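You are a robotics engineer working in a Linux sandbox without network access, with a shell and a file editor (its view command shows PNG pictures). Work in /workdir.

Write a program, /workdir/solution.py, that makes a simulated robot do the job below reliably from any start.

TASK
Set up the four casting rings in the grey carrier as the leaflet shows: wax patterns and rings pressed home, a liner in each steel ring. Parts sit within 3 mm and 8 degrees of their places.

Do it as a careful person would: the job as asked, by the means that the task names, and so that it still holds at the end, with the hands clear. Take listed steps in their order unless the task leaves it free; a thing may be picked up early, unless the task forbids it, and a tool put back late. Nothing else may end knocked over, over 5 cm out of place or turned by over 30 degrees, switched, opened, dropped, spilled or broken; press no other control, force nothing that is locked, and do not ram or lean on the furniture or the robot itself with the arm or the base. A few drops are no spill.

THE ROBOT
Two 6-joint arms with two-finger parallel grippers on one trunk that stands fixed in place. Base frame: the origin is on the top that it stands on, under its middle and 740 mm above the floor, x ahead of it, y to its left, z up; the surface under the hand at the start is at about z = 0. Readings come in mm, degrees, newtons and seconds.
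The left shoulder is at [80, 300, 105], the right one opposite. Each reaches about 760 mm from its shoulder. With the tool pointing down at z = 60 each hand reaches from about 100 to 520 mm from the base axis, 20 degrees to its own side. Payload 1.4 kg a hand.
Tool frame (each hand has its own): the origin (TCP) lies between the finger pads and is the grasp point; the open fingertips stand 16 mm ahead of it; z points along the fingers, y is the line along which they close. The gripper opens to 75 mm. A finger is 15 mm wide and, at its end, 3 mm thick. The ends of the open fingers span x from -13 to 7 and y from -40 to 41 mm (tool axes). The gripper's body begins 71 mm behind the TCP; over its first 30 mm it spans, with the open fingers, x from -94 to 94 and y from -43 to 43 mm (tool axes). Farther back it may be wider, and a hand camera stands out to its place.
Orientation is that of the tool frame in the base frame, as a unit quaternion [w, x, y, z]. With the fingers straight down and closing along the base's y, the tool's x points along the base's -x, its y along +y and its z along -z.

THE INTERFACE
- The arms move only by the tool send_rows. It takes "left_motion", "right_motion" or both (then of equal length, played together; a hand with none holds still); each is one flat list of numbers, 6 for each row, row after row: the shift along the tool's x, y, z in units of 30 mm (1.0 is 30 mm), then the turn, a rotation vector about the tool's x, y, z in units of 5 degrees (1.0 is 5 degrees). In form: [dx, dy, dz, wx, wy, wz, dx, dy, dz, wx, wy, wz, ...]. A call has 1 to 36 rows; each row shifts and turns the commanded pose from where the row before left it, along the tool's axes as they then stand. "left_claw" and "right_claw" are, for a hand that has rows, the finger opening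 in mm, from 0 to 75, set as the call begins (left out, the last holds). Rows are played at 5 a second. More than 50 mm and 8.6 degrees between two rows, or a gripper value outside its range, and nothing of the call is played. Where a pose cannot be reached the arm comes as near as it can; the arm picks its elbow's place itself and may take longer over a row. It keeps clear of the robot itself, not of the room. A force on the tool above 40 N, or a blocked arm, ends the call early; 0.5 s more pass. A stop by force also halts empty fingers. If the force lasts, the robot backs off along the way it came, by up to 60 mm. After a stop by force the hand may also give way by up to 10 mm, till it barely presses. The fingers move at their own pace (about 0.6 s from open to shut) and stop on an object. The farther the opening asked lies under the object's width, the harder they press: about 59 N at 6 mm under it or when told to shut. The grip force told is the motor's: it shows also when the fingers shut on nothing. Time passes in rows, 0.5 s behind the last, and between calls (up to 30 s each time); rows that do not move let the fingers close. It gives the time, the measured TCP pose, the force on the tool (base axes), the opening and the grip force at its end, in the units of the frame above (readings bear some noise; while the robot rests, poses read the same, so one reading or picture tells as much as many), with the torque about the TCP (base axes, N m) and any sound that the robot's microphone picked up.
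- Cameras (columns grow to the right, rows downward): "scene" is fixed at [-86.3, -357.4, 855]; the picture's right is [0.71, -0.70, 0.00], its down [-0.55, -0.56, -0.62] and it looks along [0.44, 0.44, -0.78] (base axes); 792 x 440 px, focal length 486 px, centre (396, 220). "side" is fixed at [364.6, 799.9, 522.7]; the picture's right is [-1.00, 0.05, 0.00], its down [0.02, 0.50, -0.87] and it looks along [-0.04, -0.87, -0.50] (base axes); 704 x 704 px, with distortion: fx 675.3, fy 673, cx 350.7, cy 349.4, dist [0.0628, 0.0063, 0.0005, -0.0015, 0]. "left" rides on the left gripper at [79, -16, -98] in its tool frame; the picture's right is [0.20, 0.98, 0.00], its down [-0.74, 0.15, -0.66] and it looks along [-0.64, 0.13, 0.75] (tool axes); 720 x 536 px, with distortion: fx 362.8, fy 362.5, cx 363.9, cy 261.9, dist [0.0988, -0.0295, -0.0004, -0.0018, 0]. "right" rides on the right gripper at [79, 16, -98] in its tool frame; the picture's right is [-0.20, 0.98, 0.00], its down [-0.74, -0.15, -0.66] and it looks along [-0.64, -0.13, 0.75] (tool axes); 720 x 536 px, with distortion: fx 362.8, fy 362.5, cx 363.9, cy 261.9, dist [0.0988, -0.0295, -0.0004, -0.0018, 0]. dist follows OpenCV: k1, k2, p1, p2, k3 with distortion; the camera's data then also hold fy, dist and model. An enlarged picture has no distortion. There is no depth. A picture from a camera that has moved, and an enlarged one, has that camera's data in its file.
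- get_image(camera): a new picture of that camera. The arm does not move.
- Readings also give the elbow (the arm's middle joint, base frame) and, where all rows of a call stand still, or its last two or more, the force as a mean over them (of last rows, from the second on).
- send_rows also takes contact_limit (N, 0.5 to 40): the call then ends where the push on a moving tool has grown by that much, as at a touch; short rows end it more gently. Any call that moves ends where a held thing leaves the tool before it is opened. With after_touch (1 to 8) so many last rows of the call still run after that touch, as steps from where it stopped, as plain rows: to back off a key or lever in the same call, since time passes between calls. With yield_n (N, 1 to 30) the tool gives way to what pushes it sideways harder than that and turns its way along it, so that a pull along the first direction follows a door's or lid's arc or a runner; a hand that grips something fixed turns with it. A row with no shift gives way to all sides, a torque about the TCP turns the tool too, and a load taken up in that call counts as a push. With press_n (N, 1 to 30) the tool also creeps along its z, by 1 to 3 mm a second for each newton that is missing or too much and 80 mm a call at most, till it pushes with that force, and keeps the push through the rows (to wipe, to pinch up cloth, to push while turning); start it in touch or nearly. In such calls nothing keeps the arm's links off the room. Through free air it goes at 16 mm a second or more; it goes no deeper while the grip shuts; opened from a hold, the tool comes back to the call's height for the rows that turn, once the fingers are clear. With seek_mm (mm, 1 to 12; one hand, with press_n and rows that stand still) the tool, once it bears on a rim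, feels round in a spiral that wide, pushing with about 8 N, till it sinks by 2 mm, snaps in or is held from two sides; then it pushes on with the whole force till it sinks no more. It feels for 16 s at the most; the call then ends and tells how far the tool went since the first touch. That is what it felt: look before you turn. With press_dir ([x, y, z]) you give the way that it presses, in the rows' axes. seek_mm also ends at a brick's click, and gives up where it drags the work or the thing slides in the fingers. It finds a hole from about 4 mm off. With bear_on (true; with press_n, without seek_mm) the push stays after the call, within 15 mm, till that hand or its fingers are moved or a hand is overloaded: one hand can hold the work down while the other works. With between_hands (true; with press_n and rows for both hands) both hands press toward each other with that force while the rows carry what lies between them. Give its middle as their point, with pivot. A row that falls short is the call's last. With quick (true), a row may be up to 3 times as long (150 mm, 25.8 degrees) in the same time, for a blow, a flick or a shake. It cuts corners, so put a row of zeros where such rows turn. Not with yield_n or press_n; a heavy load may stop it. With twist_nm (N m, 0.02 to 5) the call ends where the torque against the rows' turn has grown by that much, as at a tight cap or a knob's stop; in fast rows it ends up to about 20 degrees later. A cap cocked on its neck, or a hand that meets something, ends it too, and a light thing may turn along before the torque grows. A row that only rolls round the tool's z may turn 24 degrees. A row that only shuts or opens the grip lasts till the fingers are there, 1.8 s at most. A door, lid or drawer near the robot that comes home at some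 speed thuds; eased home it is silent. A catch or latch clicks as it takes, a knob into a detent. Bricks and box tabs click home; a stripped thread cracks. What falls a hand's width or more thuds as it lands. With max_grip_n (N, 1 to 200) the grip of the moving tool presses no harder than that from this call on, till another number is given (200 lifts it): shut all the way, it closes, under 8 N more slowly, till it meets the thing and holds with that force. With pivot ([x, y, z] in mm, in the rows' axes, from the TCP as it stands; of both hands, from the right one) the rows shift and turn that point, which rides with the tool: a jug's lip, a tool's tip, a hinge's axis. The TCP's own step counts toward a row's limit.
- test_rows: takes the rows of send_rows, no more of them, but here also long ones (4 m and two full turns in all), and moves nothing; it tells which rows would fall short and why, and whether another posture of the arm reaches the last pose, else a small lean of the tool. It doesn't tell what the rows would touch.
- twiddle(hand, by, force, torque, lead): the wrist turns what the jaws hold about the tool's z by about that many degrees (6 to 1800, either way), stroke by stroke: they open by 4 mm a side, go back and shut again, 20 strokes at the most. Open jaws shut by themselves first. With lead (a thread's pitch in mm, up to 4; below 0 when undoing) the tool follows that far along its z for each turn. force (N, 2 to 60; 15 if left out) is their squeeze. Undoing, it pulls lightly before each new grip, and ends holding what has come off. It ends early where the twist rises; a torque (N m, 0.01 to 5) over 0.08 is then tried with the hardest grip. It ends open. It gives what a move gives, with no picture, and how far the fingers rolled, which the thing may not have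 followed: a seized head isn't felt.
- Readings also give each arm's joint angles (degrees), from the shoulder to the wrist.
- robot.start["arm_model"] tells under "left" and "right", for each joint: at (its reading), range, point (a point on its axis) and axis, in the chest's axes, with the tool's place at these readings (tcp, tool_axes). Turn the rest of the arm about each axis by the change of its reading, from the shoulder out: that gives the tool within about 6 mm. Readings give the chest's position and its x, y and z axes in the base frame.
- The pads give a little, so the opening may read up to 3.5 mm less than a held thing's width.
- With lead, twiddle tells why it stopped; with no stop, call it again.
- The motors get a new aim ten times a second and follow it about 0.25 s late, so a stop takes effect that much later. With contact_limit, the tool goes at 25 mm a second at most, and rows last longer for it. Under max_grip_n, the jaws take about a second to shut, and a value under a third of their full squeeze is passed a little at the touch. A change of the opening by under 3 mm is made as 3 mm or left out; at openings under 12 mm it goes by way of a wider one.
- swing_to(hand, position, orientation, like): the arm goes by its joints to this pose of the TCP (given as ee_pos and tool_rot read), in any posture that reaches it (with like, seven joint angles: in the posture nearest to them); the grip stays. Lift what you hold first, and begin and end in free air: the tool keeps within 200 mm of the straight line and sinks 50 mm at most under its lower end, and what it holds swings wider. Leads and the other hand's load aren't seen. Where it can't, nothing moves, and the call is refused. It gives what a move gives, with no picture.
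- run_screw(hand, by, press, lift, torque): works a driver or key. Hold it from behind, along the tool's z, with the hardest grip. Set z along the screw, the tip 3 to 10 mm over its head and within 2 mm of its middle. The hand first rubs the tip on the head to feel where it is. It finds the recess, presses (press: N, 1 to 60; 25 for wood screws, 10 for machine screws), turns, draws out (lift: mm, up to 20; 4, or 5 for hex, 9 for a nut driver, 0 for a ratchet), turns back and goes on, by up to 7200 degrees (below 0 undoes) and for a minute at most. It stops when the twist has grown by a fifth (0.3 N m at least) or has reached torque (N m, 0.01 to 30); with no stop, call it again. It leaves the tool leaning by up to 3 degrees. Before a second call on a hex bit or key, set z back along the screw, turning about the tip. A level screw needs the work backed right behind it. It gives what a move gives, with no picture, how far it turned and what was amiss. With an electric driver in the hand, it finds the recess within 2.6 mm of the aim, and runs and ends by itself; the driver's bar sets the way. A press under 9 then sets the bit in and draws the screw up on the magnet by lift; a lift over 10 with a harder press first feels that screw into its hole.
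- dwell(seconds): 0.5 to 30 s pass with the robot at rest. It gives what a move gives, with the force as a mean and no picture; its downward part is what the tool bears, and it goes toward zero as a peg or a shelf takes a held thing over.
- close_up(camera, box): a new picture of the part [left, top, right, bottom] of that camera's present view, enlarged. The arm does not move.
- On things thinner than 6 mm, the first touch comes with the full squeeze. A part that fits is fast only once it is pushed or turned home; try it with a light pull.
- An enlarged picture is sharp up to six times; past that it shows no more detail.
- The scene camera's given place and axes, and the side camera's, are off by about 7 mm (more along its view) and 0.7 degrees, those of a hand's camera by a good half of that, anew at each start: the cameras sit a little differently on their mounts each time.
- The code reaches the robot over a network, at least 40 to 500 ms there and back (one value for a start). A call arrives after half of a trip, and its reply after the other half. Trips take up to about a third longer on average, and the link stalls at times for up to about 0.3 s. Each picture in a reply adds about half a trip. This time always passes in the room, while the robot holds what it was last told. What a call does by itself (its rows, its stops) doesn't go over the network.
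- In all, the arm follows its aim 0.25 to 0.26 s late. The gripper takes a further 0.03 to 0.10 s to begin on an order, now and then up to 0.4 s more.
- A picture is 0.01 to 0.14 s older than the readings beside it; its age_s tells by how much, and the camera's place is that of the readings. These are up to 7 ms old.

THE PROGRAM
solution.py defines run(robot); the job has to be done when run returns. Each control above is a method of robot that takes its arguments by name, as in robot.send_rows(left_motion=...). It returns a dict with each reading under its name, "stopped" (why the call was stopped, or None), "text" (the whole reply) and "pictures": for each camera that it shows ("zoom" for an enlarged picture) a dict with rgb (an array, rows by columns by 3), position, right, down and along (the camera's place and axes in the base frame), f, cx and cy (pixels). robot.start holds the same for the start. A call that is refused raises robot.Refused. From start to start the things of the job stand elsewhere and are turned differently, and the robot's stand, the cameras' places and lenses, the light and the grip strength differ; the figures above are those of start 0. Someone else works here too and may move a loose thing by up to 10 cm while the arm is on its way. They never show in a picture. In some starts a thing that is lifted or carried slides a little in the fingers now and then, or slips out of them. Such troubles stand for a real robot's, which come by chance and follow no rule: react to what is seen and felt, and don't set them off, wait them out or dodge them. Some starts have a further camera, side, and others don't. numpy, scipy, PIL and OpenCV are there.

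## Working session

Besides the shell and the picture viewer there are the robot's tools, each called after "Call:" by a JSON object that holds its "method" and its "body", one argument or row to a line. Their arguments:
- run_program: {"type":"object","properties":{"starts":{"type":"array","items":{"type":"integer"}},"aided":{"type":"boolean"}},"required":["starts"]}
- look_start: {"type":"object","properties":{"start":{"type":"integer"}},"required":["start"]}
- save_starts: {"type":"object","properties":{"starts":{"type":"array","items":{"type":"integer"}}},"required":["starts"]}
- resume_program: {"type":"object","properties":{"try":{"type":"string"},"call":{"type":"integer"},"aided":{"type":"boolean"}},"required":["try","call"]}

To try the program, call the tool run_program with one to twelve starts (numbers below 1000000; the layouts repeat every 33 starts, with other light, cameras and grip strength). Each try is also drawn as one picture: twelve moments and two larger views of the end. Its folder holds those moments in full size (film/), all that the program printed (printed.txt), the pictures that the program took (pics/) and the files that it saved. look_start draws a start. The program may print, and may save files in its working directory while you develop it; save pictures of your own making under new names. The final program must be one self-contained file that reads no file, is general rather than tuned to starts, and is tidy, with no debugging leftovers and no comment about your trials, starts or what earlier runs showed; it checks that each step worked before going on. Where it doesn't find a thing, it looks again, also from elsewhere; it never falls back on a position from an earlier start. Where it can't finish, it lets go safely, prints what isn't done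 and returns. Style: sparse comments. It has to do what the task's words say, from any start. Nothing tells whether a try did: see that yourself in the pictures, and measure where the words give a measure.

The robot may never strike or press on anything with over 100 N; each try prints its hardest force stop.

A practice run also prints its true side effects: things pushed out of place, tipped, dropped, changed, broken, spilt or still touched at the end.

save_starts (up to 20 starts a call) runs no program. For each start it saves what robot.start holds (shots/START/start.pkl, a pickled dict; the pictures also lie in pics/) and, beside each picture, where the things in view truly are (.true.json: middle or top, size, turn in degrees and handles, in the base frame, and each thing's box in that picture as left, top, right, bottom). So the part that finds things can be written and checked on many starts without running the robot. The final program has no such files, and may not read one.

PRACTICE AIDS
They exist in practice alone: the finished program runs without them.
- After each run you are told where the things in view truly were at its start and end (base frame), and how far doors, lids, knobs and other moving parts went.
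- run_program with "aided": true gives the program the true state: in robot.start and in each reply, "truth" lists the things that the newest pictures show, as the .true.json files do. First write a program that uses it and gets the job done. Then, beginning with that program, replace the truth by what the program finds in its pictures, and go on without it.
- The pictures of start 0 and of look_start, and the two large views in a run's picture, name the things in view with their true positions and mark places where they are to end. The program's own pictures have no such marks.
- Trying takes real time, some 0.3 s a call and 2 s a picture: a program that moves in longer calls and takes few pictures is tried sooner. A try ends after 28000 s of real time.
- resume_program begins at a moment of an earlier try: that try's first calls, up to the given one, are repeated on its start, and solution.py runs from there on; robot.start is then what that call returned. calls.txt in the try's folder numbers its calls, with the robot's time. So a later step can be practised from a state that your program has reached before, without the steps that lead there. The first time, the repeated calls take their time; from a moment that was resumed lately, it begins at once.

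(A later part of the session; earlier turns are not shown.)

View /workdir/m1.png

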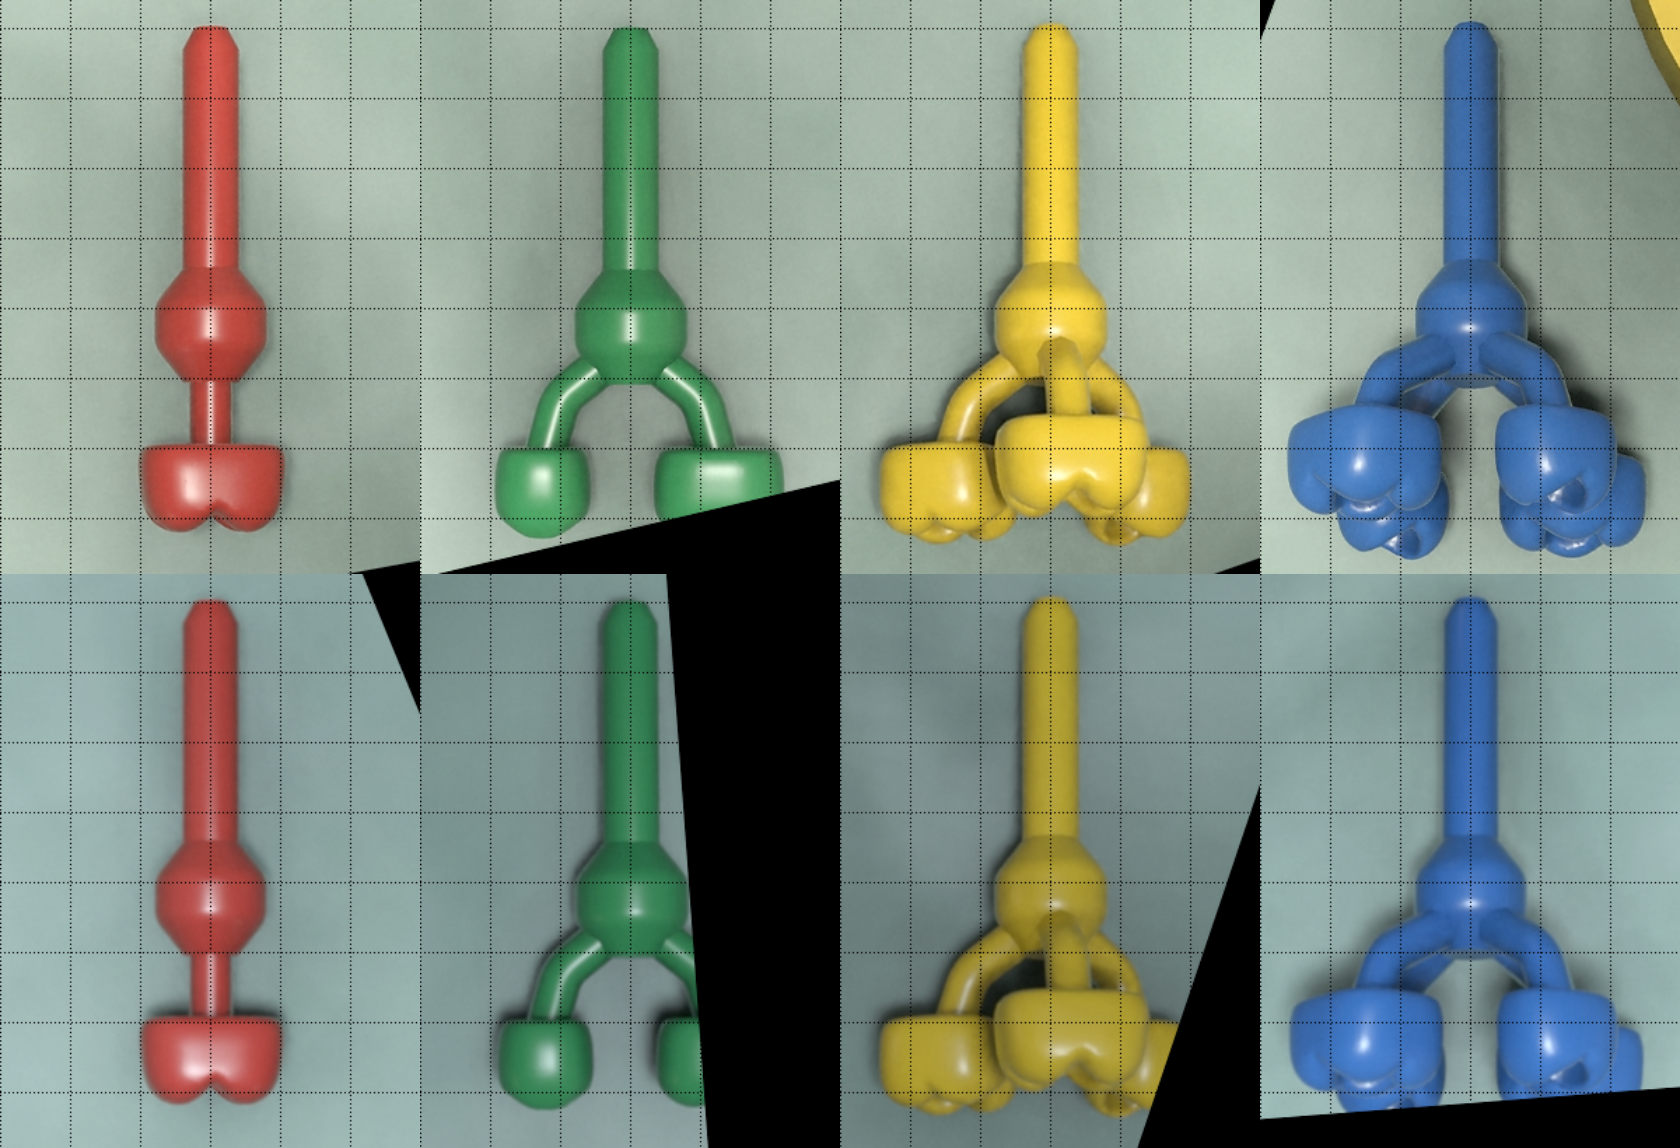

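```bash
cd /workdir/src; ls -la; wc -l *.py; cat a_geometry.py b_arm.py
```

```text
total 76
drwxr-xr-x 2 agent agent 4096 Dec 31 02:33 .
drwxr-xr-x 8 agent agent 4096 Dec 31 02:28 ..
-rw-r--r-- 1 agent agent 5906 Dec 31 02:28 a_geometry.py
-rw-r--r-- 1 agent agent 9675 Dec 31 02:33 b_arm.py
-rw-r--r-- 1 agent agent 7108 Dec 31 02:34 c_view.py
-rw-r--r-- 1 agent agent 8681 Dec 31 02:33 d_shapes.py
-rw-r--r-- 1 agent agent 9786 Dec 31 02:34 e_world.py
-rw-r--r-- 1 agent agent  701 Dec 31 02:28 fake.py
-rw-r--r-- 1 agent agent   60 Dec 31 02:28 mk.sh
-rw-r--r-- 1 agent agent 1431 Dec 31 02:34 x1.py
-rw-r--r-- 1 agent agent  494 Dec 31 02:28 x_rec.py
  157 a_geometry.py
  191 b_arm.py
  147 c_view.py
  165 d_shapes.py
  200 e_world.py
   16 fake.py
   38 x1.py
    8 x_rec.py
  922 total
"""Sets up the four casting rings in the grey carrier. Lengths are in mm, angles in radians."""
import itertools

import cv2
import numpy as np
from scipy import ndimage
from scipy.optimize import least_squares
from scipy.spatial.transform import Rotation

DEG = np.pi / 180
X, Y, Z = 0, 1, 2
UP = np.array([0., 0., 1.])
rng = np.random.default_rng(0)
inv = np.linalg.inv


class Setback(Exception):
    """A step did not work and may be tried again."""


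# ---------------------------------------------------------------- geometry

def shift(x=0., y=0., z=0.):
    x, y, z = np.broadcast_arrays(x, y, z)
    T = np.tile(np.eye(4), x.shape + (1, 1))
    T[..., 0, 3], T[..., 1, 3], T[..., 2, 3] = x, y, z
    return T


def turn(axis, angle):
    T = np.tile(np.eye(4), np.shape(angle) + (1, 1))
    i, j = (axis + 1) % 3, (axis + 2) % 3
    T[..., i, i] = T[..., j, j] = np.cos(angle)
    T[..., j, i] = np.sin(angle)
    T[..., i, j] = -T[..., j, i]
    return T


def twist(v):
    """The pose for a shift and a rotation vector."""
    T = shift(*v[:3])
    T[:3, :3] = Rotation.from_rotvec(v[3:]).as_matrix()
    return T


def untwist(T):
    return np.concatenate([T[..., :3, 3], Rotation.from_matrix(T[..., :3, :3]).as_rotvec()], -1)


def apply(T, points):
    points = np.asarray(points, float)
    origin = T[..., :3, 3] if points.ndim == 1 else T[..., None, :3, 3]
    return points @ np.swapaxes(T[..., :3, :3], -1, -2) + origin


def length(v):
    return np.linalg.norm(v, axis=-1)


def unit(v):
    return v / (length(v)[..., None] + 1e-12)


def lean(T):
    """The angle between a pose's z axis and the vertical."""
    return np.arccos(np.clip(T[..., 2, 2], -1, 1))


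def grid(*axes):
    return np.stack(np.meshgrid(*axes, indexing='ij'), -1).reshape(-1, len(axes))


def segment_distance(points, a, b):
    a, d = np.asarray(a, float), np.subtract(b, a)
    t = np.clip(((points - a) * d).sum(-1) / (d * d).sum(-1), 0, 1)
    return length(points - a - t[..., None] * d)


# ---------------------------------------------------------------- kinematics

LINKS = [((0, 0, 0), Z), ((20, 0, 0), Y), ((0, 0, 264), Y), ((245, 0, 60), Y), ((0, 0, -74), X), ((0, 0, 0), Z)]
DOWN = np.diag([-1., 1., -1., 1.])
FLANGE = DOWN @ shift(44, 0, 166.25)
MASSES = [(1, (0, 0, 132), 1.2), (2, (122, 0, 30), 1.), (3, (30, 0, -44), .5), (4, (0, 0, 0), .4), (6, (-40, 0, -95), .7)]


def frames(q):
    """The frames after each joint, then the tool's, seen from the shoulder."""
    T, out = np.eye(4), []
    for j, (offset, axis) in enumerate(LINKS):
        T = T @ shift(*offset) @ turn(axis, q[..., j])
        out.append(T)
    return out + [T @ FLANGE]


def solve(T):
    """Joint angles for tool poses seen from the shoulder; NaN where out of reach."""
    wrist = T @ inv(FLANGE)
    x, y, z = np.moveaxis(wrist[..., :3, 3], -1, 0)
    heading = np.arctan2(y, x)
    M = turn(Z, -heading) @ wrist
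    pitch = np.arctan2(M[..., 0, 2], M[..., 2, 2])
    r, z = np.hypot(x, y) - 20 + 74 * np.sin(pitch), z + 74 * np.cos(pitch)
    upper, fore = 264., np.hypot(245., 60.)
    cosine = (r * r + z * z - upper ** 2 - fore ** 2) / (2 * upper * fore)
    bend = np.arccos(np.where(abs(cosine) < 1, cosine, np.nan))
    shoulder = np.arctan2(r, z) - np.arctan2(fore * np.sin(bend), upper + fore * cosine)
    elbow = bend - np.arctan2(245., 60.)
    return np.stack([heading, shoulder, elbow, pitch - shoulder - elbow, -np.arcsin(np.clip(M[..., 1, 2], -1, 1)),
                     np.arctan2(M[..., 1, 0], M[..., 1, 1])], -1)


def jacobian(q, point=(0, 0, 0)):
    F = frames(q)
    axes = np.array([F[j][:3, axis] for j, (_, axis) in enumerate(LINKS)])
    levers = apply(F[6], point) - np.array([f[:3, 3] for f in F[:6]])
    return np.vstack([np.cross(axes, levers).T, axes.T])


def gravity(q):
    """The torque of the arm's weight on each joint, in N m."""
    F = frames(q)
    torque = np.zeros(np.shape(q))
    for k, centre, mass in MASSES:
        for j, (_, axis) in enumerate(LINKS[:k + 1]):
            moment = np.cross(apply(F[k], centre) - F[j][..., :3, 3], UP * -.00981 * mass)
            torque[..., j] += (moment * F[j][..., :3, axis]).sum(-1)
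    return torque


def tool_pose(point, yaw, tilt, roll=0.):
    """Fingers down at a point; a positive tilt points them toward the camera's side."""
    return shift(*np.moveaxis(np.asarray(point, float), -1, 0)) @ turn(Z, yaw) @ DOWN @ turn(Y, tilt) @ turn(X, roll)


# The robot's shape as balls: (x, z, radius) for a finger, (x, y, z, radius) otherwise.
FINGER = np.array([(5, 14, 2), (1, 14, 2), (-3, 14, 2), (4, 7, 3), (-2, 7, 3), (-8, 7, 3), (3, -1, 4), (-6, -1, 4),
                   (-14, -1, 4), (2, -11, 5), (-10, -11, 5), (-21, -11, 5), (0, -23, 7), (-15, -23, 7), (-29, -23, 7),
                   (-2, -37, 9), (-21, -37, 9), (-40, -38, 9), (-3, -54, 11), (-28, -54, 11), (-52, -50, 11),
                   (-68, -57, 11), (-85, -62, 11), (-3, -68, 11), (-28, -68, 11), (-55, -68, 11)], float)
BODY = np.array([(x, y, -76, 16) for x in (-82, -57, -32, -7) for y in (-27, 0, 27)] + [(-80, 0, -98, 18)]
                + [(-44, 0, z, 32) for z in (-100, -125, -150, -175)], float)
BRACKET = np.array([(x, -.14 * (x + 44), .14 * x - 121, 8) for x in range(-5, 71, 15)] + [(86, -18, -107, 18)], float)
LIMBS = {3: np.array([(50, 0, -74, 38), (72, 0, -74, 36), (35, 0, -29, 34), (0, 0, 0, 42)], float),
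         2: np.array([(245 * t, 0, 60 * t, 46) for t in (.8, .6, .4, .2, 0)]),
         1: np.array([(0, 0, 264 * t, 42) for t in (.8, .6, .4, .2, 0)])}


def hand_balls(side, width):
    x, z, r = np.repeat(FINGER, 2, 0).T
    y = (width / 2 + .8 * r) * np.tile([-1, 1], len(FINGER))
    return np.vstack([np.c_[x, y, z, r], BODY, BRACKET * [1, side, 1, 1]])


def place_balls(T, balls):
    centres = apply(T, balls[:, :3])
    return np.concatenate([centres, np.broadcast_to(balls[:, 3:], centres.shape[:-1] + (1,))], -1)


# ---------------------------------------------------------------- one arm

STIFFNESS = np.array([80, 80, 80, 10, 10, 10.])
FRICTION = np.array([.42, .7, .9, 1.2, 1.1, 1.]) * DEG
JITTER = np.array([.12, .18, .18, .2, .2, .2]) * DEG
# What is calibrated: the arm's mount, the camera's mount, joint offsets, joint flex and backlash.
ERROR_MEAN = np.r_[np.zeros(18), np.array([0, .03, .03, .45, .6, .5, -.17, -.07, -.03, -.06, -.12, -.07]) * DEG]
ERROR_SPREAD = np.r_[10, 5, 4, np.array([.7, 1, .7]) * DEG, 3, 3, 3, [.4 * DEG] * 3, [3 * DEG] * 6,
                     np.array([.01, .08, .08, .25, .25, .25] + [.07] * 6) * DEG]


class Arm:
    def __init__(self, robot, name):
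        self.robot, self.name, self.side = robot, name, 1 if name == 'left' else -1
        self.shoulder = shift(60, 300 * self.side, 105)
        self.mount = shift(78.6, -16.3 * self.side, -98) @ turn(Z, -(90 + 11.7 * self.side) * DEG) \
            @ turn(X, 41.06 * DEG) @ turn(Z, np.pi)
        self.low, self.high = np.array([[-145, -88, -88, -178, -88, -118], [145, 118, 85, -2, 88, 118]]) * DEG
        self.lens = robot.start['pictures'][name]
        self.errors, self.cast = ERROR_MEAN.copy(), np.zeros(2, np.float32)
        self.lag_precision = np.tile(np.diag([1 / .3, 1 / .1, 1 / .4, 1 / .1]) ** 2, (6, 1, 1))
        self.lag_evidence = np.array([self.lag_precision[j] @ [FRICTION[j], .05 * DEG, 0, 0] for j in range(6)])
        self.held, self.in_hand = None, None
        self.read(robot.start)
        self.aim = self.q.copy()

    def read(self, reply):
        a, s = reply[self.name + '_joint angles'], self.side
        q = np.array([-s * a[0], a[1], a[3] - 90, a[4] - 90, s * (a[5] - 90), s * a[6]]) * DEG
        J = jacobian(q)[:3] / .13
        miss = (reply[self.name + '_ee_pos'] - self.nominal(q)[:3, 3]) / .13
        self.q = q + np.linalg.solve(J.T @ J + np.eye(6) / (.035 * DEG) ** 2, J.T @ miss)
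        self.width = reply[self.name + '_width']

    def nominal(self, q):
        return self.shoulder @ frames(q)[6]

    def bent(self, q, strain=0., errors=None):
        """True joint angles for motor angles q; strain is the aim's lead over them."""
        e = self.errors if errors is None else errors
        return q + e[12:18] + e[18:24] * gravity(q) + e[24:30] * np.tanh(4 * strain / DEG)

    def base(self, errors=None):
        return self.shoulder @ twist((self.errors if errors is None else errors)[:6])

    def lens_pose(self, errors=None):
        return self.mount @ twist((self.errors if errors is None else errors)[6:12])

    def tool_at(self, q, strain=0., errors=None):
        return self.base(errors) @ frames(self.bent(q, strain, errors))[6]

    @property
    def tool(self):
        return self.tool_at(self.q, self.aim - self.q)

    def joints_for(self, T):
        true = solve(inv(self.base()) @ T)
        return 2 * true - self.bent(true)

    def slack(self, q):
        """The distance to the nearest joint limit."""
        return np.nan_to_num(np.minimum(q - self.low, self.high - q).min(-1), nan=-1)

    def balls(self, q, width, load=True):
        """The balls of the hand with its load, then of the wrist, the forearm and the upper arm."""
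        F, base, hand = frames(self.bent(q)), self.base(), hand_balls(self.side, width)
        if load and self.held:
            hand = np.vstack([hand, place_balls(self.in_hand, self.held.shape.balls)])
        return np.concatenate([place_balls(base @ F[k], b) for k, b in [(6, hand), *LIMBS.items()]], -2)

    def lag_terms(self, q, way):
        load = gravity(q)
        return np.stack([way, way * abs(load), np.ones(6), load], -1)

    def lead(self, q, way):
        """How far the aim must lie beyond q to overcome friction and sag."""
        weights = np.linalg.solve(self.lag_precision, self.lag_evidence[..., None])[..., 0]
        return (self.lag_terms(q, way) * weights).sum(-1)

    def learn_lag(self, way):
        terms = self.lag_terms(self.q, way) * abs(way)[:, None] / .2
        self.lag_precision += terms[:, :, None] * terms[:, None, :]
        self.lag_evidence += terms * (self.aim - self.q)[:, None] / .2

    def play(self, aims, hold=1, width=None, **options):
        """Sends joint aims as rows, split so that no row is too long."""
        poses, last = [self.nominal(self.aim)], self.aim
        for aim in list(aims) + [aims[-1]] * hold:
            aim = np.clip(aim, self.low + .2 * DEG, self.high - .2 * DEG)
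            for count in itertools.count(1):
                T = self.nominal(np.linspace(last, aim, count + 1))
                steps = untwist(inv(T[:-1]) @ T[1:])
                if length(steps[:, :3]).max() < 45 and length(steps[:, 3:]).max() < 8.2 * DEG:
                    break
            poses, last = poses + list(T[1:]), aim
        poses = np.array(poses)
        rows = untwist(inv(poses[:-1]) @ poses[1:]) / np.repeat([30, 5 * DEG], 3)
        if width is not None:
            options[self.name + '_claw'] = float(width)
        for i in range(0, len(rows), 36):
            reply = self.robot.send_rows(**{self.name + '_motion': rows[i:i + 36].ravel().tolist()}, **options)
            self.read(reply)
            if reply['stopped'] or 'out of reach' in reply['text']:
                self.recover()
                raise Setback(reply['stopped'] or 'the arm fell short')
        self.aim = last

    def swing(self, q):
        """Sets the commanded pose absolutely."""
        T = self.nominal(q)
        self.read(self.robot.swing_to(hand=self.name, position=T[:3, 3].tolist(),
                                      orientation=np.roll(Rotation.from_matrix(T[:3, :3]).as_quat(), 1).tolist()))
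        self.aim = q.copy()

    def recover(self):
        """After a stop the commanded pose is unknown: rises into free air and sets it anew."""
        T = self.nominal(self.q)
        count = int(np.clip((120 - T[2, 3]) / 10, 1, 7))
        row = np.r_[T[2, :3] / 3, 0, 0, 0]
        self.read(self.robot.send_rows(**{self.name + '_motion': np.tile(row, count).tolist()}))
        try:
            self.swing(np.clip(self.q, self.low + DEG, self.high - DEG))
        except self.robot.Refused:
            self.aim = self.q.copy()

    def follow(self, path, step=40., hold=1, **options):
        """Moves through joint waypoints, leading each joint by its friction."""
        aims, last, way = [], self.q, np.zeros(6)
        for q in path:
            travel = q - last
            way = np.where(abs(travel) > .1 * DEG, np.sign(travel), way)
            reach = abs(jacobian(q)[:3] @ travel).sum()
            count = int(max(reach / step, abs(travel).max() / (step * .19 * DEG))) + 1
            lead = self.lead(q, way)
            aims += [p + lead for p in np.linspace(last, q, count + 1)[1:]] + [q + lead] * (count > 2)
            last = q
        self.play(aims, hold, **options)
        if hold:
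            self.learn_lag(way * (abs(travel) > 2 * DEG))

    def glide(self, goal, step=12., **options):
        """Moves the tool to a pose along a straight line."""
        start = self.tool
        move = np.r_[goal[:3, 3] - start[:3, 3], untwist(inv(start) @ goal)[3:]]
        count = int(max(length(move[:3]) / step, length(move[3:]) / (5 * DEG))) + 1
        poses = [shift(*move[:3] * t) @ start @ twist(np.r_[0, 0, 0, move[3:] * t])
                 for t in np.linspace(0, 1, count + 1)[1:]]
        path = self.joints_for(np.array(poses))
        if self.slack(path).min() < -2 * DEG:
            raise Setback('out of reach')
        self.follow(path, **options)

    def grip(self, width, force=None):
        options = {} if force is None else {'max_grip_n': float(force)}
        self.play([self.aim], hold=0, width=width, **options)

    def step_joints(self, change):
        """Moves only the joints with a change; friction keeps the others where they are."""
        way = np.sign(change)
        strain, lead = self.aim - self.q, self.lead(self.q, way)
        lead = np.where(way * (strain - lead) > 0, strain, lead)
        self.play([np.where(way != 0, self.q + change + lead, self.aim)], hold=2)

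    def settle(self, point, goal, weights, tolerance, attitude, tries=8):
        """Brings a point of the tool to a goal. Each joint that moves adds its own jitter, so few are used."""
        for attempt in range(tries + 1):
            T = self.tool
            miss = weights @ (goal - apply(T, point))
            if length(miss) < tolerance or attempt == tries:
                return length(miss) < tolerance
            twist_weights = np.array([.25, .25, .1]) / DEG
            miss = np.r_[miss, twist_weights * untwist(attitude @ inv(T))[3:]]
            J = jacobian(self.bent(self.q), point)
            J = np.vstack([weights @ J[:3], twist_weights[:, None] * J[3:]])
            options = []
            for used in itertools.product((0, 1), repeat=6):
                change = np.linalg.lstsq(J * used, miss, rcond=1e-6)[0] * used
                if any(used) and self.slack(self.q + change) > min(1.5 * DEG, self.slack(self.q) - .1 * DEG):
                    cost = ((J @ change - miss) ** 2).sum() + ((J * used * JITTER) ** 2).sum()
                    options.append((cost, tuple(change)))
            if not options:
                return False
            self.step_joints(np.array(min(options)[1]))

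    def push(self, forces, point=(0, 0, 0), hold=2):
        """Plays forces at a point of the tool by aiming each joint beyond where it stands."""
        J = jacobian(self.bent(self.q), point)[:3] / 1000
        rest = self.q + self.lead(self.q, np.zeros(6))
        self.play([rest + force @ J / STIFFNESS for force in np.atleast_2d(forces)], hold)
```

```bash
cd /workdir/src; cat c_view.py d_shapes.py
```

```text
# ---------------------------------------------------------------- pictures

TABLE_CHROMA = np.array([-.23, -.09])


class View:
    """An undistorted picture from a hand camera, whole or enlarged around a point."""

    def __init__(self, arm, others, point=None, half=None):
        self.arm, self.q, self.strain, self.width = arm, arm.q.copy(), arm.aim - arm.q, arm.width
        self.others = others
        self.pose = arm.tool @ arm.lens_pose()
        picture = arm.robot.close_up(camera=arm.name, box=self.box(point, half))['pictures']['zoom']
        self.rgb, self.f, self.centre = picture['rgb'], picture['f'], np.array([picture['cx'], picture['cy']])
        self.cache = {}

    def box(self, point, half):
        lens = self.arm.lens
        size = np.array(lens['rgb'].shape[1::-1])
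        if point is None:
            return [0, 0, *size.tolist()]
        p = apply(inv(self.pose), point)
        ray = p[:2] / p[2]
        r2 = min(ray @ ray, 1.5)
        middle = ray * (1 + lens['dist'][0] * r2 + lens['dist'][1] * r2 ** 2) * lens['f'] + [lens['cx'], lens['cy']]
        extent = size * np.clip(2 * half * lens['f'] / p[2] / size[1], 1 / 6, 1)
        corner = np.clip(middle - extent / 2, 0, size - extent)
        return [int(v) for v in (*corner, *(corner + extent))]

    def update(self):
        self.pose = self.arm.tool_at(self.q, self.strain) @ self.arm.lens_pose()

    @property
    def eye(self):
        return self.pose[:3, 3]

    def project(self, points):
        p = (points - self.eye) @ self.pose[:3, :3]
        return p[..., :2] / np.maximum(p[..., 2:], 1e-3) * self.f + self.centre

    def rays(self, pixels):
        xy = (np.asarray(pixels, float) - self.centre) / self.f
        return np.concatenate([xy, np.ones_like(xy[..., :1])], -1) @ self.pose[:3, :3].T

    def on_plane(self, pixels, z):
        rays = self.rays(pixels)
        return self.eye + rays * (z - self.eye[2]) / np.minimum(rays[..., 2:], -1e-3)

    def sample(self, image, pixels):
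        size = np.array(self.rgb.shape[1::-1])
        x, y = np.moveaxis(np.clip((pixels + .5) * image.shape[1] / size[0], 0,
                                   np.array(image.shape[1::-1]) - 1).astype(int), -1, 0)
        return image[y, x]

    def cached(self, key, make):
        if key not in self.cache:
            self.cache[key] = make()
        return self.cache[key]

    def screens(self):
        """The robot's balls that may stand in the picture."""
        hand = place_balls(self.pose @ inv(self.arm.lens_pose()), hand_balls(self.arm.side, self.width))
        return np.vstack([hand[:-len(BRACKET)], self.others])

    def clear(self):
        """The pixels that show no part of the robot."""
        def make():
            mask = np.ones(self.rgb.shape[:2], np.uint8)
            balls = self.screens()
            depth = (balls[:, :3] - self.eye) @ self.pose[:3, 2]
            for ball, d in zip(balls[depth > 25], depth[depth > 25]):
                radius = (1.2 * ball[3] + 2) * self.f / d * (length(ball[:3] - self.eye) / d) ** .7
                cv2.circle(mask, np.clip(self.project(ball[:3]), -1e4, 1e4).astype(int).tolist(), int(radius), 0, -1)
            mask[:2] = mask[-2:] = mask[:, :2] = mask[:, -2:] = 0
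            return mask > 0
        return self.cached('clear', make)

    def chroma(self):
        """Log ratios of red and blue to green."""
        level = np.log(cv2.GaussianBlur(self.rgb.astype(np.float32), (0, 0), .8) + 3)
        return level[..., ::2] - level[..., 1:2]

    def colour(self, name):
        def make():
            u, v = np.moveaxis(self.chroma() - self.arm.cast, -1, 0)
            lit = self.rgb.max(-1) > 22
            table = np.hypot(u - TABLE_CHROMA[0], v - TABLE_CHROMA[1]) < .085
            return lit & {'red': (u > .42) & (v > -.4), 'yellow': (v < -.42) & (u > -.15) & (u < .45),
                          'green': (u < -.42) & (v < -.19), 'blue': (u < -.17) & (v > .2), 'table': table,
                          'grey': ~table & (np.hypot(u, v) < .3)}[name]
        return self.cached(name, make)

    def edges(self, blur):
        """Edge direction (as a doubled angle) and saturated strength, at a scale in pixels."""
        scale = max(1, 2 ** int(round(np.log2(blur / 1.3))))

        def make():
            small = cv2.resize(self.rgb, None, fx=1 / scale, fy=1 / scale, interpolation=cv2.INTER_AREA)
            level = np.log(cv2.GaussianBlur(small.astype(np.float32), (0, 0), 1.1) + 20)
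            gy, gx = np.gradient(level, axis=(0, 1))
            xx, xy, yy = (gx * gx).sum(-1), (gx * gy).sum(-1), (gy * gy).sum(-1)
            return np.stack([xx - yy, 2 * xy], -1) / (xx + yy + .035 ** 2)[..., None]
        return self.cached(scale, make)

    def normals(self, points, tangents):
        pixels = self.project(points)
        return pixels, unit(self.project(points + .1 * tangents) - pixels)[..., ::-1] * [1, -1]

    def nearest_edges(self, pixels, normals, window):
        """Along each normal, the offset to the best edge within a window, and whether there is one."""
        blur = np.clip(window / 4, .6, 3)
        t = np.arange(-np.ceil(window + 2 * blur), np.ceil(window + 2 * blur) + .1, .5)
        image = self.cached('float', lambda: self.rgb.astype(np.float32))
        along = normals[:, ::-1] * [1, -1]
        profile = 0
        for aside in (-1.5, 0, 1.5):
            at = (pixels[:, None] + aside * along[:, None] + t[:, None] * normals[:, None]).astype(np.float32)
            profile = profile + cv2.remap(image, at, None, cv2.INTER_LINEAR, borderMode=cv2.BORDER_REPLICATE) / 3
        slope = length(ndimage.gaussian_filter1d(profile, 2 * blur, axis=1, order=1)) * 2
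        slope /= profile.mean((1, 2))[:, None] + 30
        a, b, c = slope[:, :-2], slope[:, 1:-1], slope[:, 2:]
        worth = np.sqrt(b) * (b > a) * (b >= c) * (b > .018) * np.maximum(1 - (t[1:-1] / window) ** 2, 0)
        rows, k = np.arange(len(pixels)), worth.argmax(1)
        a, b, c = a[rows, k], b[rows, k], c[rows, k]
        return t[k + 1] + .25 * (a - c) / np.minimum(a - 2 * b + c, -1e-9), worth[rows, k] > 0


def look_poses(arm, point, distances, count, tilts=(-45, 30)):
    """Random joint angles from which the camera sees a point above its fingers."""
    T = tool_pose(np.zeros(3), rng.uniform(-np.pi, np.pi, count), rng.uniform(*tilts, count) * DEG,
                  rng.uniform(-20, 20, count) * DEG)
    camera = T @ arm.lens_pose()
    ray = unit(np.c_[rng.uniform(-.5, .5, count), rng.uniform(-.45, -.25, count), np.ones(count)])
    ray = (camera[:, :3, :3] @ ray[..., None])[..., 0]
    T[:, :3, 3] = point - ray * rng.uniform(*distances, (count, 1)) - camera[:, :3, 3]
    q = arm.joints_for(T)
    return q[arm.slack(q) > 4 * DEG]


def blocked(eye, points, balls):
    """Whether balls stand between an eye and each point."""
    rays, reach = unit(points - eye), length(points - eye)
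    along = rays @ (balls[:, :3] - eye).T
    aside = length(balls[:, :3] - eye) ** 2 - along ** 2
    return ((aside < balls[:, 3] ** 2) & (along > 20) & (along < reach[..., None])).any(-1)


# ---------------------------------------------------------------- shapes and how they are fitted to pictures

class Shape:
    """Edges and solids of a thing in its own frame, whose z axis points up once it is in place."""

    def __init__(self, circles=(), walls=(), spheres=(), lines=(), solids=(), probes=()):
        self.circles, self.walls, self.spheres, self.lines = circles, walls, spheres, lines
        self.solids, self.probes = np.array(solids, float).reshape(-1, 4), probes
        if len(solids):
            self.radius, self.height = self.solids[:, 1].max(), self.solids[:, 3].max()
            r = min(self.radius, self.height / 2)
            self.balls = np.array([(0, 0, z, self.radius + .25 * r) for z in (r, self.height - r)])

    def contains(self, points, grow):
        r, z = length(points[..., :2])[..., None], points[..., 2:]
        inner, outer, bottom, top = self.solids.T
        return ((r > inner - grow) & (r < outer + grow) & (z > bottom - grow) & (z < top + grow)).any(-1)

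    def outline(self, eye, spacing):
        """Points and tangents of the edges that can be seen from an eye."""
        points, tangents, lines = [], [], list(self.lines)
        rounds = [(np.array([x, y, z]), r, np.eye(3)) for x, y, z, r in self.circles]
        for z, r in self.spheres:
            a = unit(np.cross(eye - z * UP, UP))
            rounds.append((z * UP, r, np.array([a, np.cross(unit(eye - z * UP), a)])))
        for centre, r, axes in rounds:
            count = max(16, int(2 * np.pi * r / spacing))
            angle = np.arange(count)[:, None] * 2 * np.pi / count
            points.append(centre + r * (np.cos(angle) * axes[0] + np.sin(angle) * axes[1]))
            tangents.append(np.cos(angle) * axes[1] - np.sin(angle) * axes[0])
        for r0, z0, r1, z1 in self.walls:
            cosine = (r0 + (r1 - r0) * (eye[2] - z0) / (z1 - z0)) / length(eye[:2])
            for s in (-1, 1) * int(abs(cosine) < 1):
                angle = np.arctan2(eye[1], eye[0]) + s * np.arccos(cosine)
                out = np.array([np.cos(angle), np.sin(angle), 0])
                lines.append((r0 * out + z0 * UP, r1 * out + z1 * UP))
        for a, b in lines:
            span = np.subtract(b, a)
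            count = max(8, int(length(span) / spacing))
            points.append(a + span * (np.arange(count)[:, None] + .5) / count)
            tangents.append(np.tile(unit(span), (count, 1)))
        points, tangents = np.vstack(points), np.vstack(tangents)
        rays = points[:, None] + unit(eye - points)[:, None] * np.arange(.5, 70, .5)[:, None]
        seen = ~self.contains(rays, -.1).any(-1)
        return points[seen], tangents[seen]


def visible_outline(view, shape, T, spacing, screens=()):
    points, tangents = shape.outline(apply(inv(T), view.eye), spacing)
    world = apply(T, points)
    pixels = view.project(world)
    seen = ((pixels > 3) & (pixels < np.array(view.rgb.shape[1::-1]) - 4)).all(-1) & (world[:, 2] > -4)
    seen &= ~blocked(view.eye, world, view.screens() + [0, 0, 0, 1])
    for part in screens:
        middle = apply(part.pose, part.shape.height / 2 * UP)
        near = seen & blocked(view.eye, world + 40 * unit(world - view.eye), np.r_[middle, 42][None])
        rays = unit(view.eye - world[near])
        steps = np.maximum(((middle - world[near]) * rays).sum(-1)[:, None] + np.arange(-40, 40, 1.5), 2)
        marched = apply(inv(part.pose), (world[near, None] + rays[:, None] * steps[..., None]).reshape(-1, 3))
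        seen[near] = ~part.shape.contains(marched, .5).reshape(steps.shape).any(-1)
    return points[seen], tangents[seen]


def nudged(T, x):
    """A pose shifted and turned about its own origin, in the room's axes."""
    return shift(*T[:3, 3]) @ twist(x) @ shift(*-T[:3, 3]) @ T


def fit(views, shape, T, spread, windows, spacing=2., screens=()):
    """Pulls a shape's outline onto the nearest edges. Gives its pose and the share of the outline that matches."""
    start, x, spread = T, np.zeros(6), np.asarray(spread, float)
    for window in windows:
        T, matches, total = nudged(start, x), [], 0
        for view in views:
            points, tangents = visible_outline(view, shape, T, spacing, screens)
            if len(points) < 8:
                continue
            pixel = length(T[:3, 3] - view.eye) / view.f
            pixels, normals = view.normals(apply(T, points), tangents @ T[:3, :3].T)
            offset, found = view.nearest_edges(pixels, normals, max(window / pixel, 1.8))
            noise = max(window / pixel, 1.8) / 3.5
            matches.append((view, points[found], pixels[found] + offset[found, None] * normals[found],
                            normals[found] / noise))
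            total += len(points)
        if sum(len(m[1]) for m in matches) < 8:
            return start, 0.

        def misses(x):
            T = nudged(start, x)
            return np.concatenate([((view.project(apply(T, points)) - edges) * normals).sum(-1)
                                   for view, points, edges, normals in matches])

        for _ in range(4):
            miss = misses(x)
            J = np.array([misses(x + step) - miss for step in np.diag(spread) * 1e-3]).T * 1e3
            weighted = J.T * .25 / (1 + miss ** 2)
            x = x - spread * np.linalg.solve(weighted @ J + np.eye(6), weighted @ miss + x / spread)
    return nudged(start, x), (abs(misses(x)) < 1.5).sum() / total


COLOURS = ('red', 'green', 'yellow', 'blue')
POCKETS = dict(zip(COLOURS, [(-37, -35), (37, -35), (-37, 35), (37, 35)]))
DISC_RADII = dict(zip(COLOURS, (12.92, 15.92, 18.43, 20.9)))
POCKET_FLOOR = 8.4
DISCS = Shape(circles=[(*POCKETS[c], POCKET_FLOOR, DISC_RADII[c]) for c in COLOURS])


def find_discs(view):
    """The carrier's pose by its four coloured discs, as this view alone gives it, or None."""
    blobs = {}
    for c in COLOURS:
        count, _, stats, centres = cv2.connectedComponentsWithStats((view.colour(c) & view.clear()).astype(np.uint8))
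        places = view.on_plane(centres[1:], POCKET_FLOOR)
        depth = (places - view.eye) @ view.pose[:3, 2]
        area = stats[1:, 4] * (depth / view.f) ** 2 * depth / (view.eye[2] - POCKET_FLOOR)
        sized = abs(np.log(np.maximum(area, 1) / (np.pi * DISC_RADII[c] ** 2))) < .75
        blobs[c] = list(centres[1:][sized])
    model = np.array([(*POCKETS[c], POCKET_FLOOR) for c in COLOURS])
    for pixels in itertools.islice(itertools.product(*blobs.values()), 2000):
        places = view.on_plane(np.array(pixels), POCKET_FLOOR)
        a, b = (model[:, :2] @ [1, 1j]), (places - places.mean(0))[:, :2] @ [1, 1j]
        ratio = b @ a.conj() / (a @ a.conj())
        if abs(b - ratio * a).max() > 9 or abs(abs(ratio) - 1) > .25:
            continue
        start = shift(*places.mean(0)[:2]) @ turn(Z, np.angle(ratio))
        spread = np.array([30, 30, 30, .1, .1, .1])
        x = least_squares(lambda x: np.r_[(view.project(apply(nudged(start, x * spread), model)) - pixels).ravel(), x],
                          np.zeros(6)).x
        T, share = fit([view], DISCS, nudged(start, x * spread), spread, (3, 2, 1.2, .6))
        if share > .8 and lean(T) < 15 * DEG:
            return T
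    return None


def calibrate(arms, sightings):
    """Finds both arms' errors and the carrier's place from (view, carrier as the camera saw it) pairs."""
    guess = sightings[0][0].pose @ sightings[0][1]
    guess = shift(*guess[:2, 3]) @ turn(Z, np.arctan2(guess[1, 0], guess[0, 0]))
    groups = [[s for s in sightings if s[0].arm is arm] for arm in arms]
    size = len(ERROR_MEAN)

    def unpack(x):
        return ERROR_MEAN + x[3:].reshape(2, size) * ERROR_SPREAD, guess @ shift(*x[:2] * 10) @ turn(Z, x[2] * DEG)

    def misses(x):
        errors, carrier = unpack(x)
        out = []
        for arm, e, group in zip(arms, errors, groups):
            if group:
                q, strain, seen = (np.array(a) for a in zip(*[(v.q, v.strain, T) for v, T in group]))
                miss = untwist(inv(carrier) @ arm.tool_at(q, strain, e) @ arm.lens_pose(e) @ seen)
                far = np.maximum(length(seen[:, :3, 3]) / 250, 1)[:, None]
                out.append(miss / (np.array([.4, .4, .4, .15 * DEG, .15 * DEG, .12 * DEG]) * far ** 1.5))
        return np.vstack(out)

    x, weights = np.zeros(3 + 2 * size), 1.
    for softness in (30, 10, 4, 3, 3):
        x = least_squares(lambda x: np.r_[(misses(x) * weights).ravel(), x[3:]], x, max_nfev=4).x
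        weights = 1 / np.sqrt(1 + (length(misses(x))[:, None] / softness) ** 2 / 2)
    errors, carrier = unpack(x)
    for arm, e in zip(arms, errors):
        arm.errors = e
    return carrier, length(misses(x))
```

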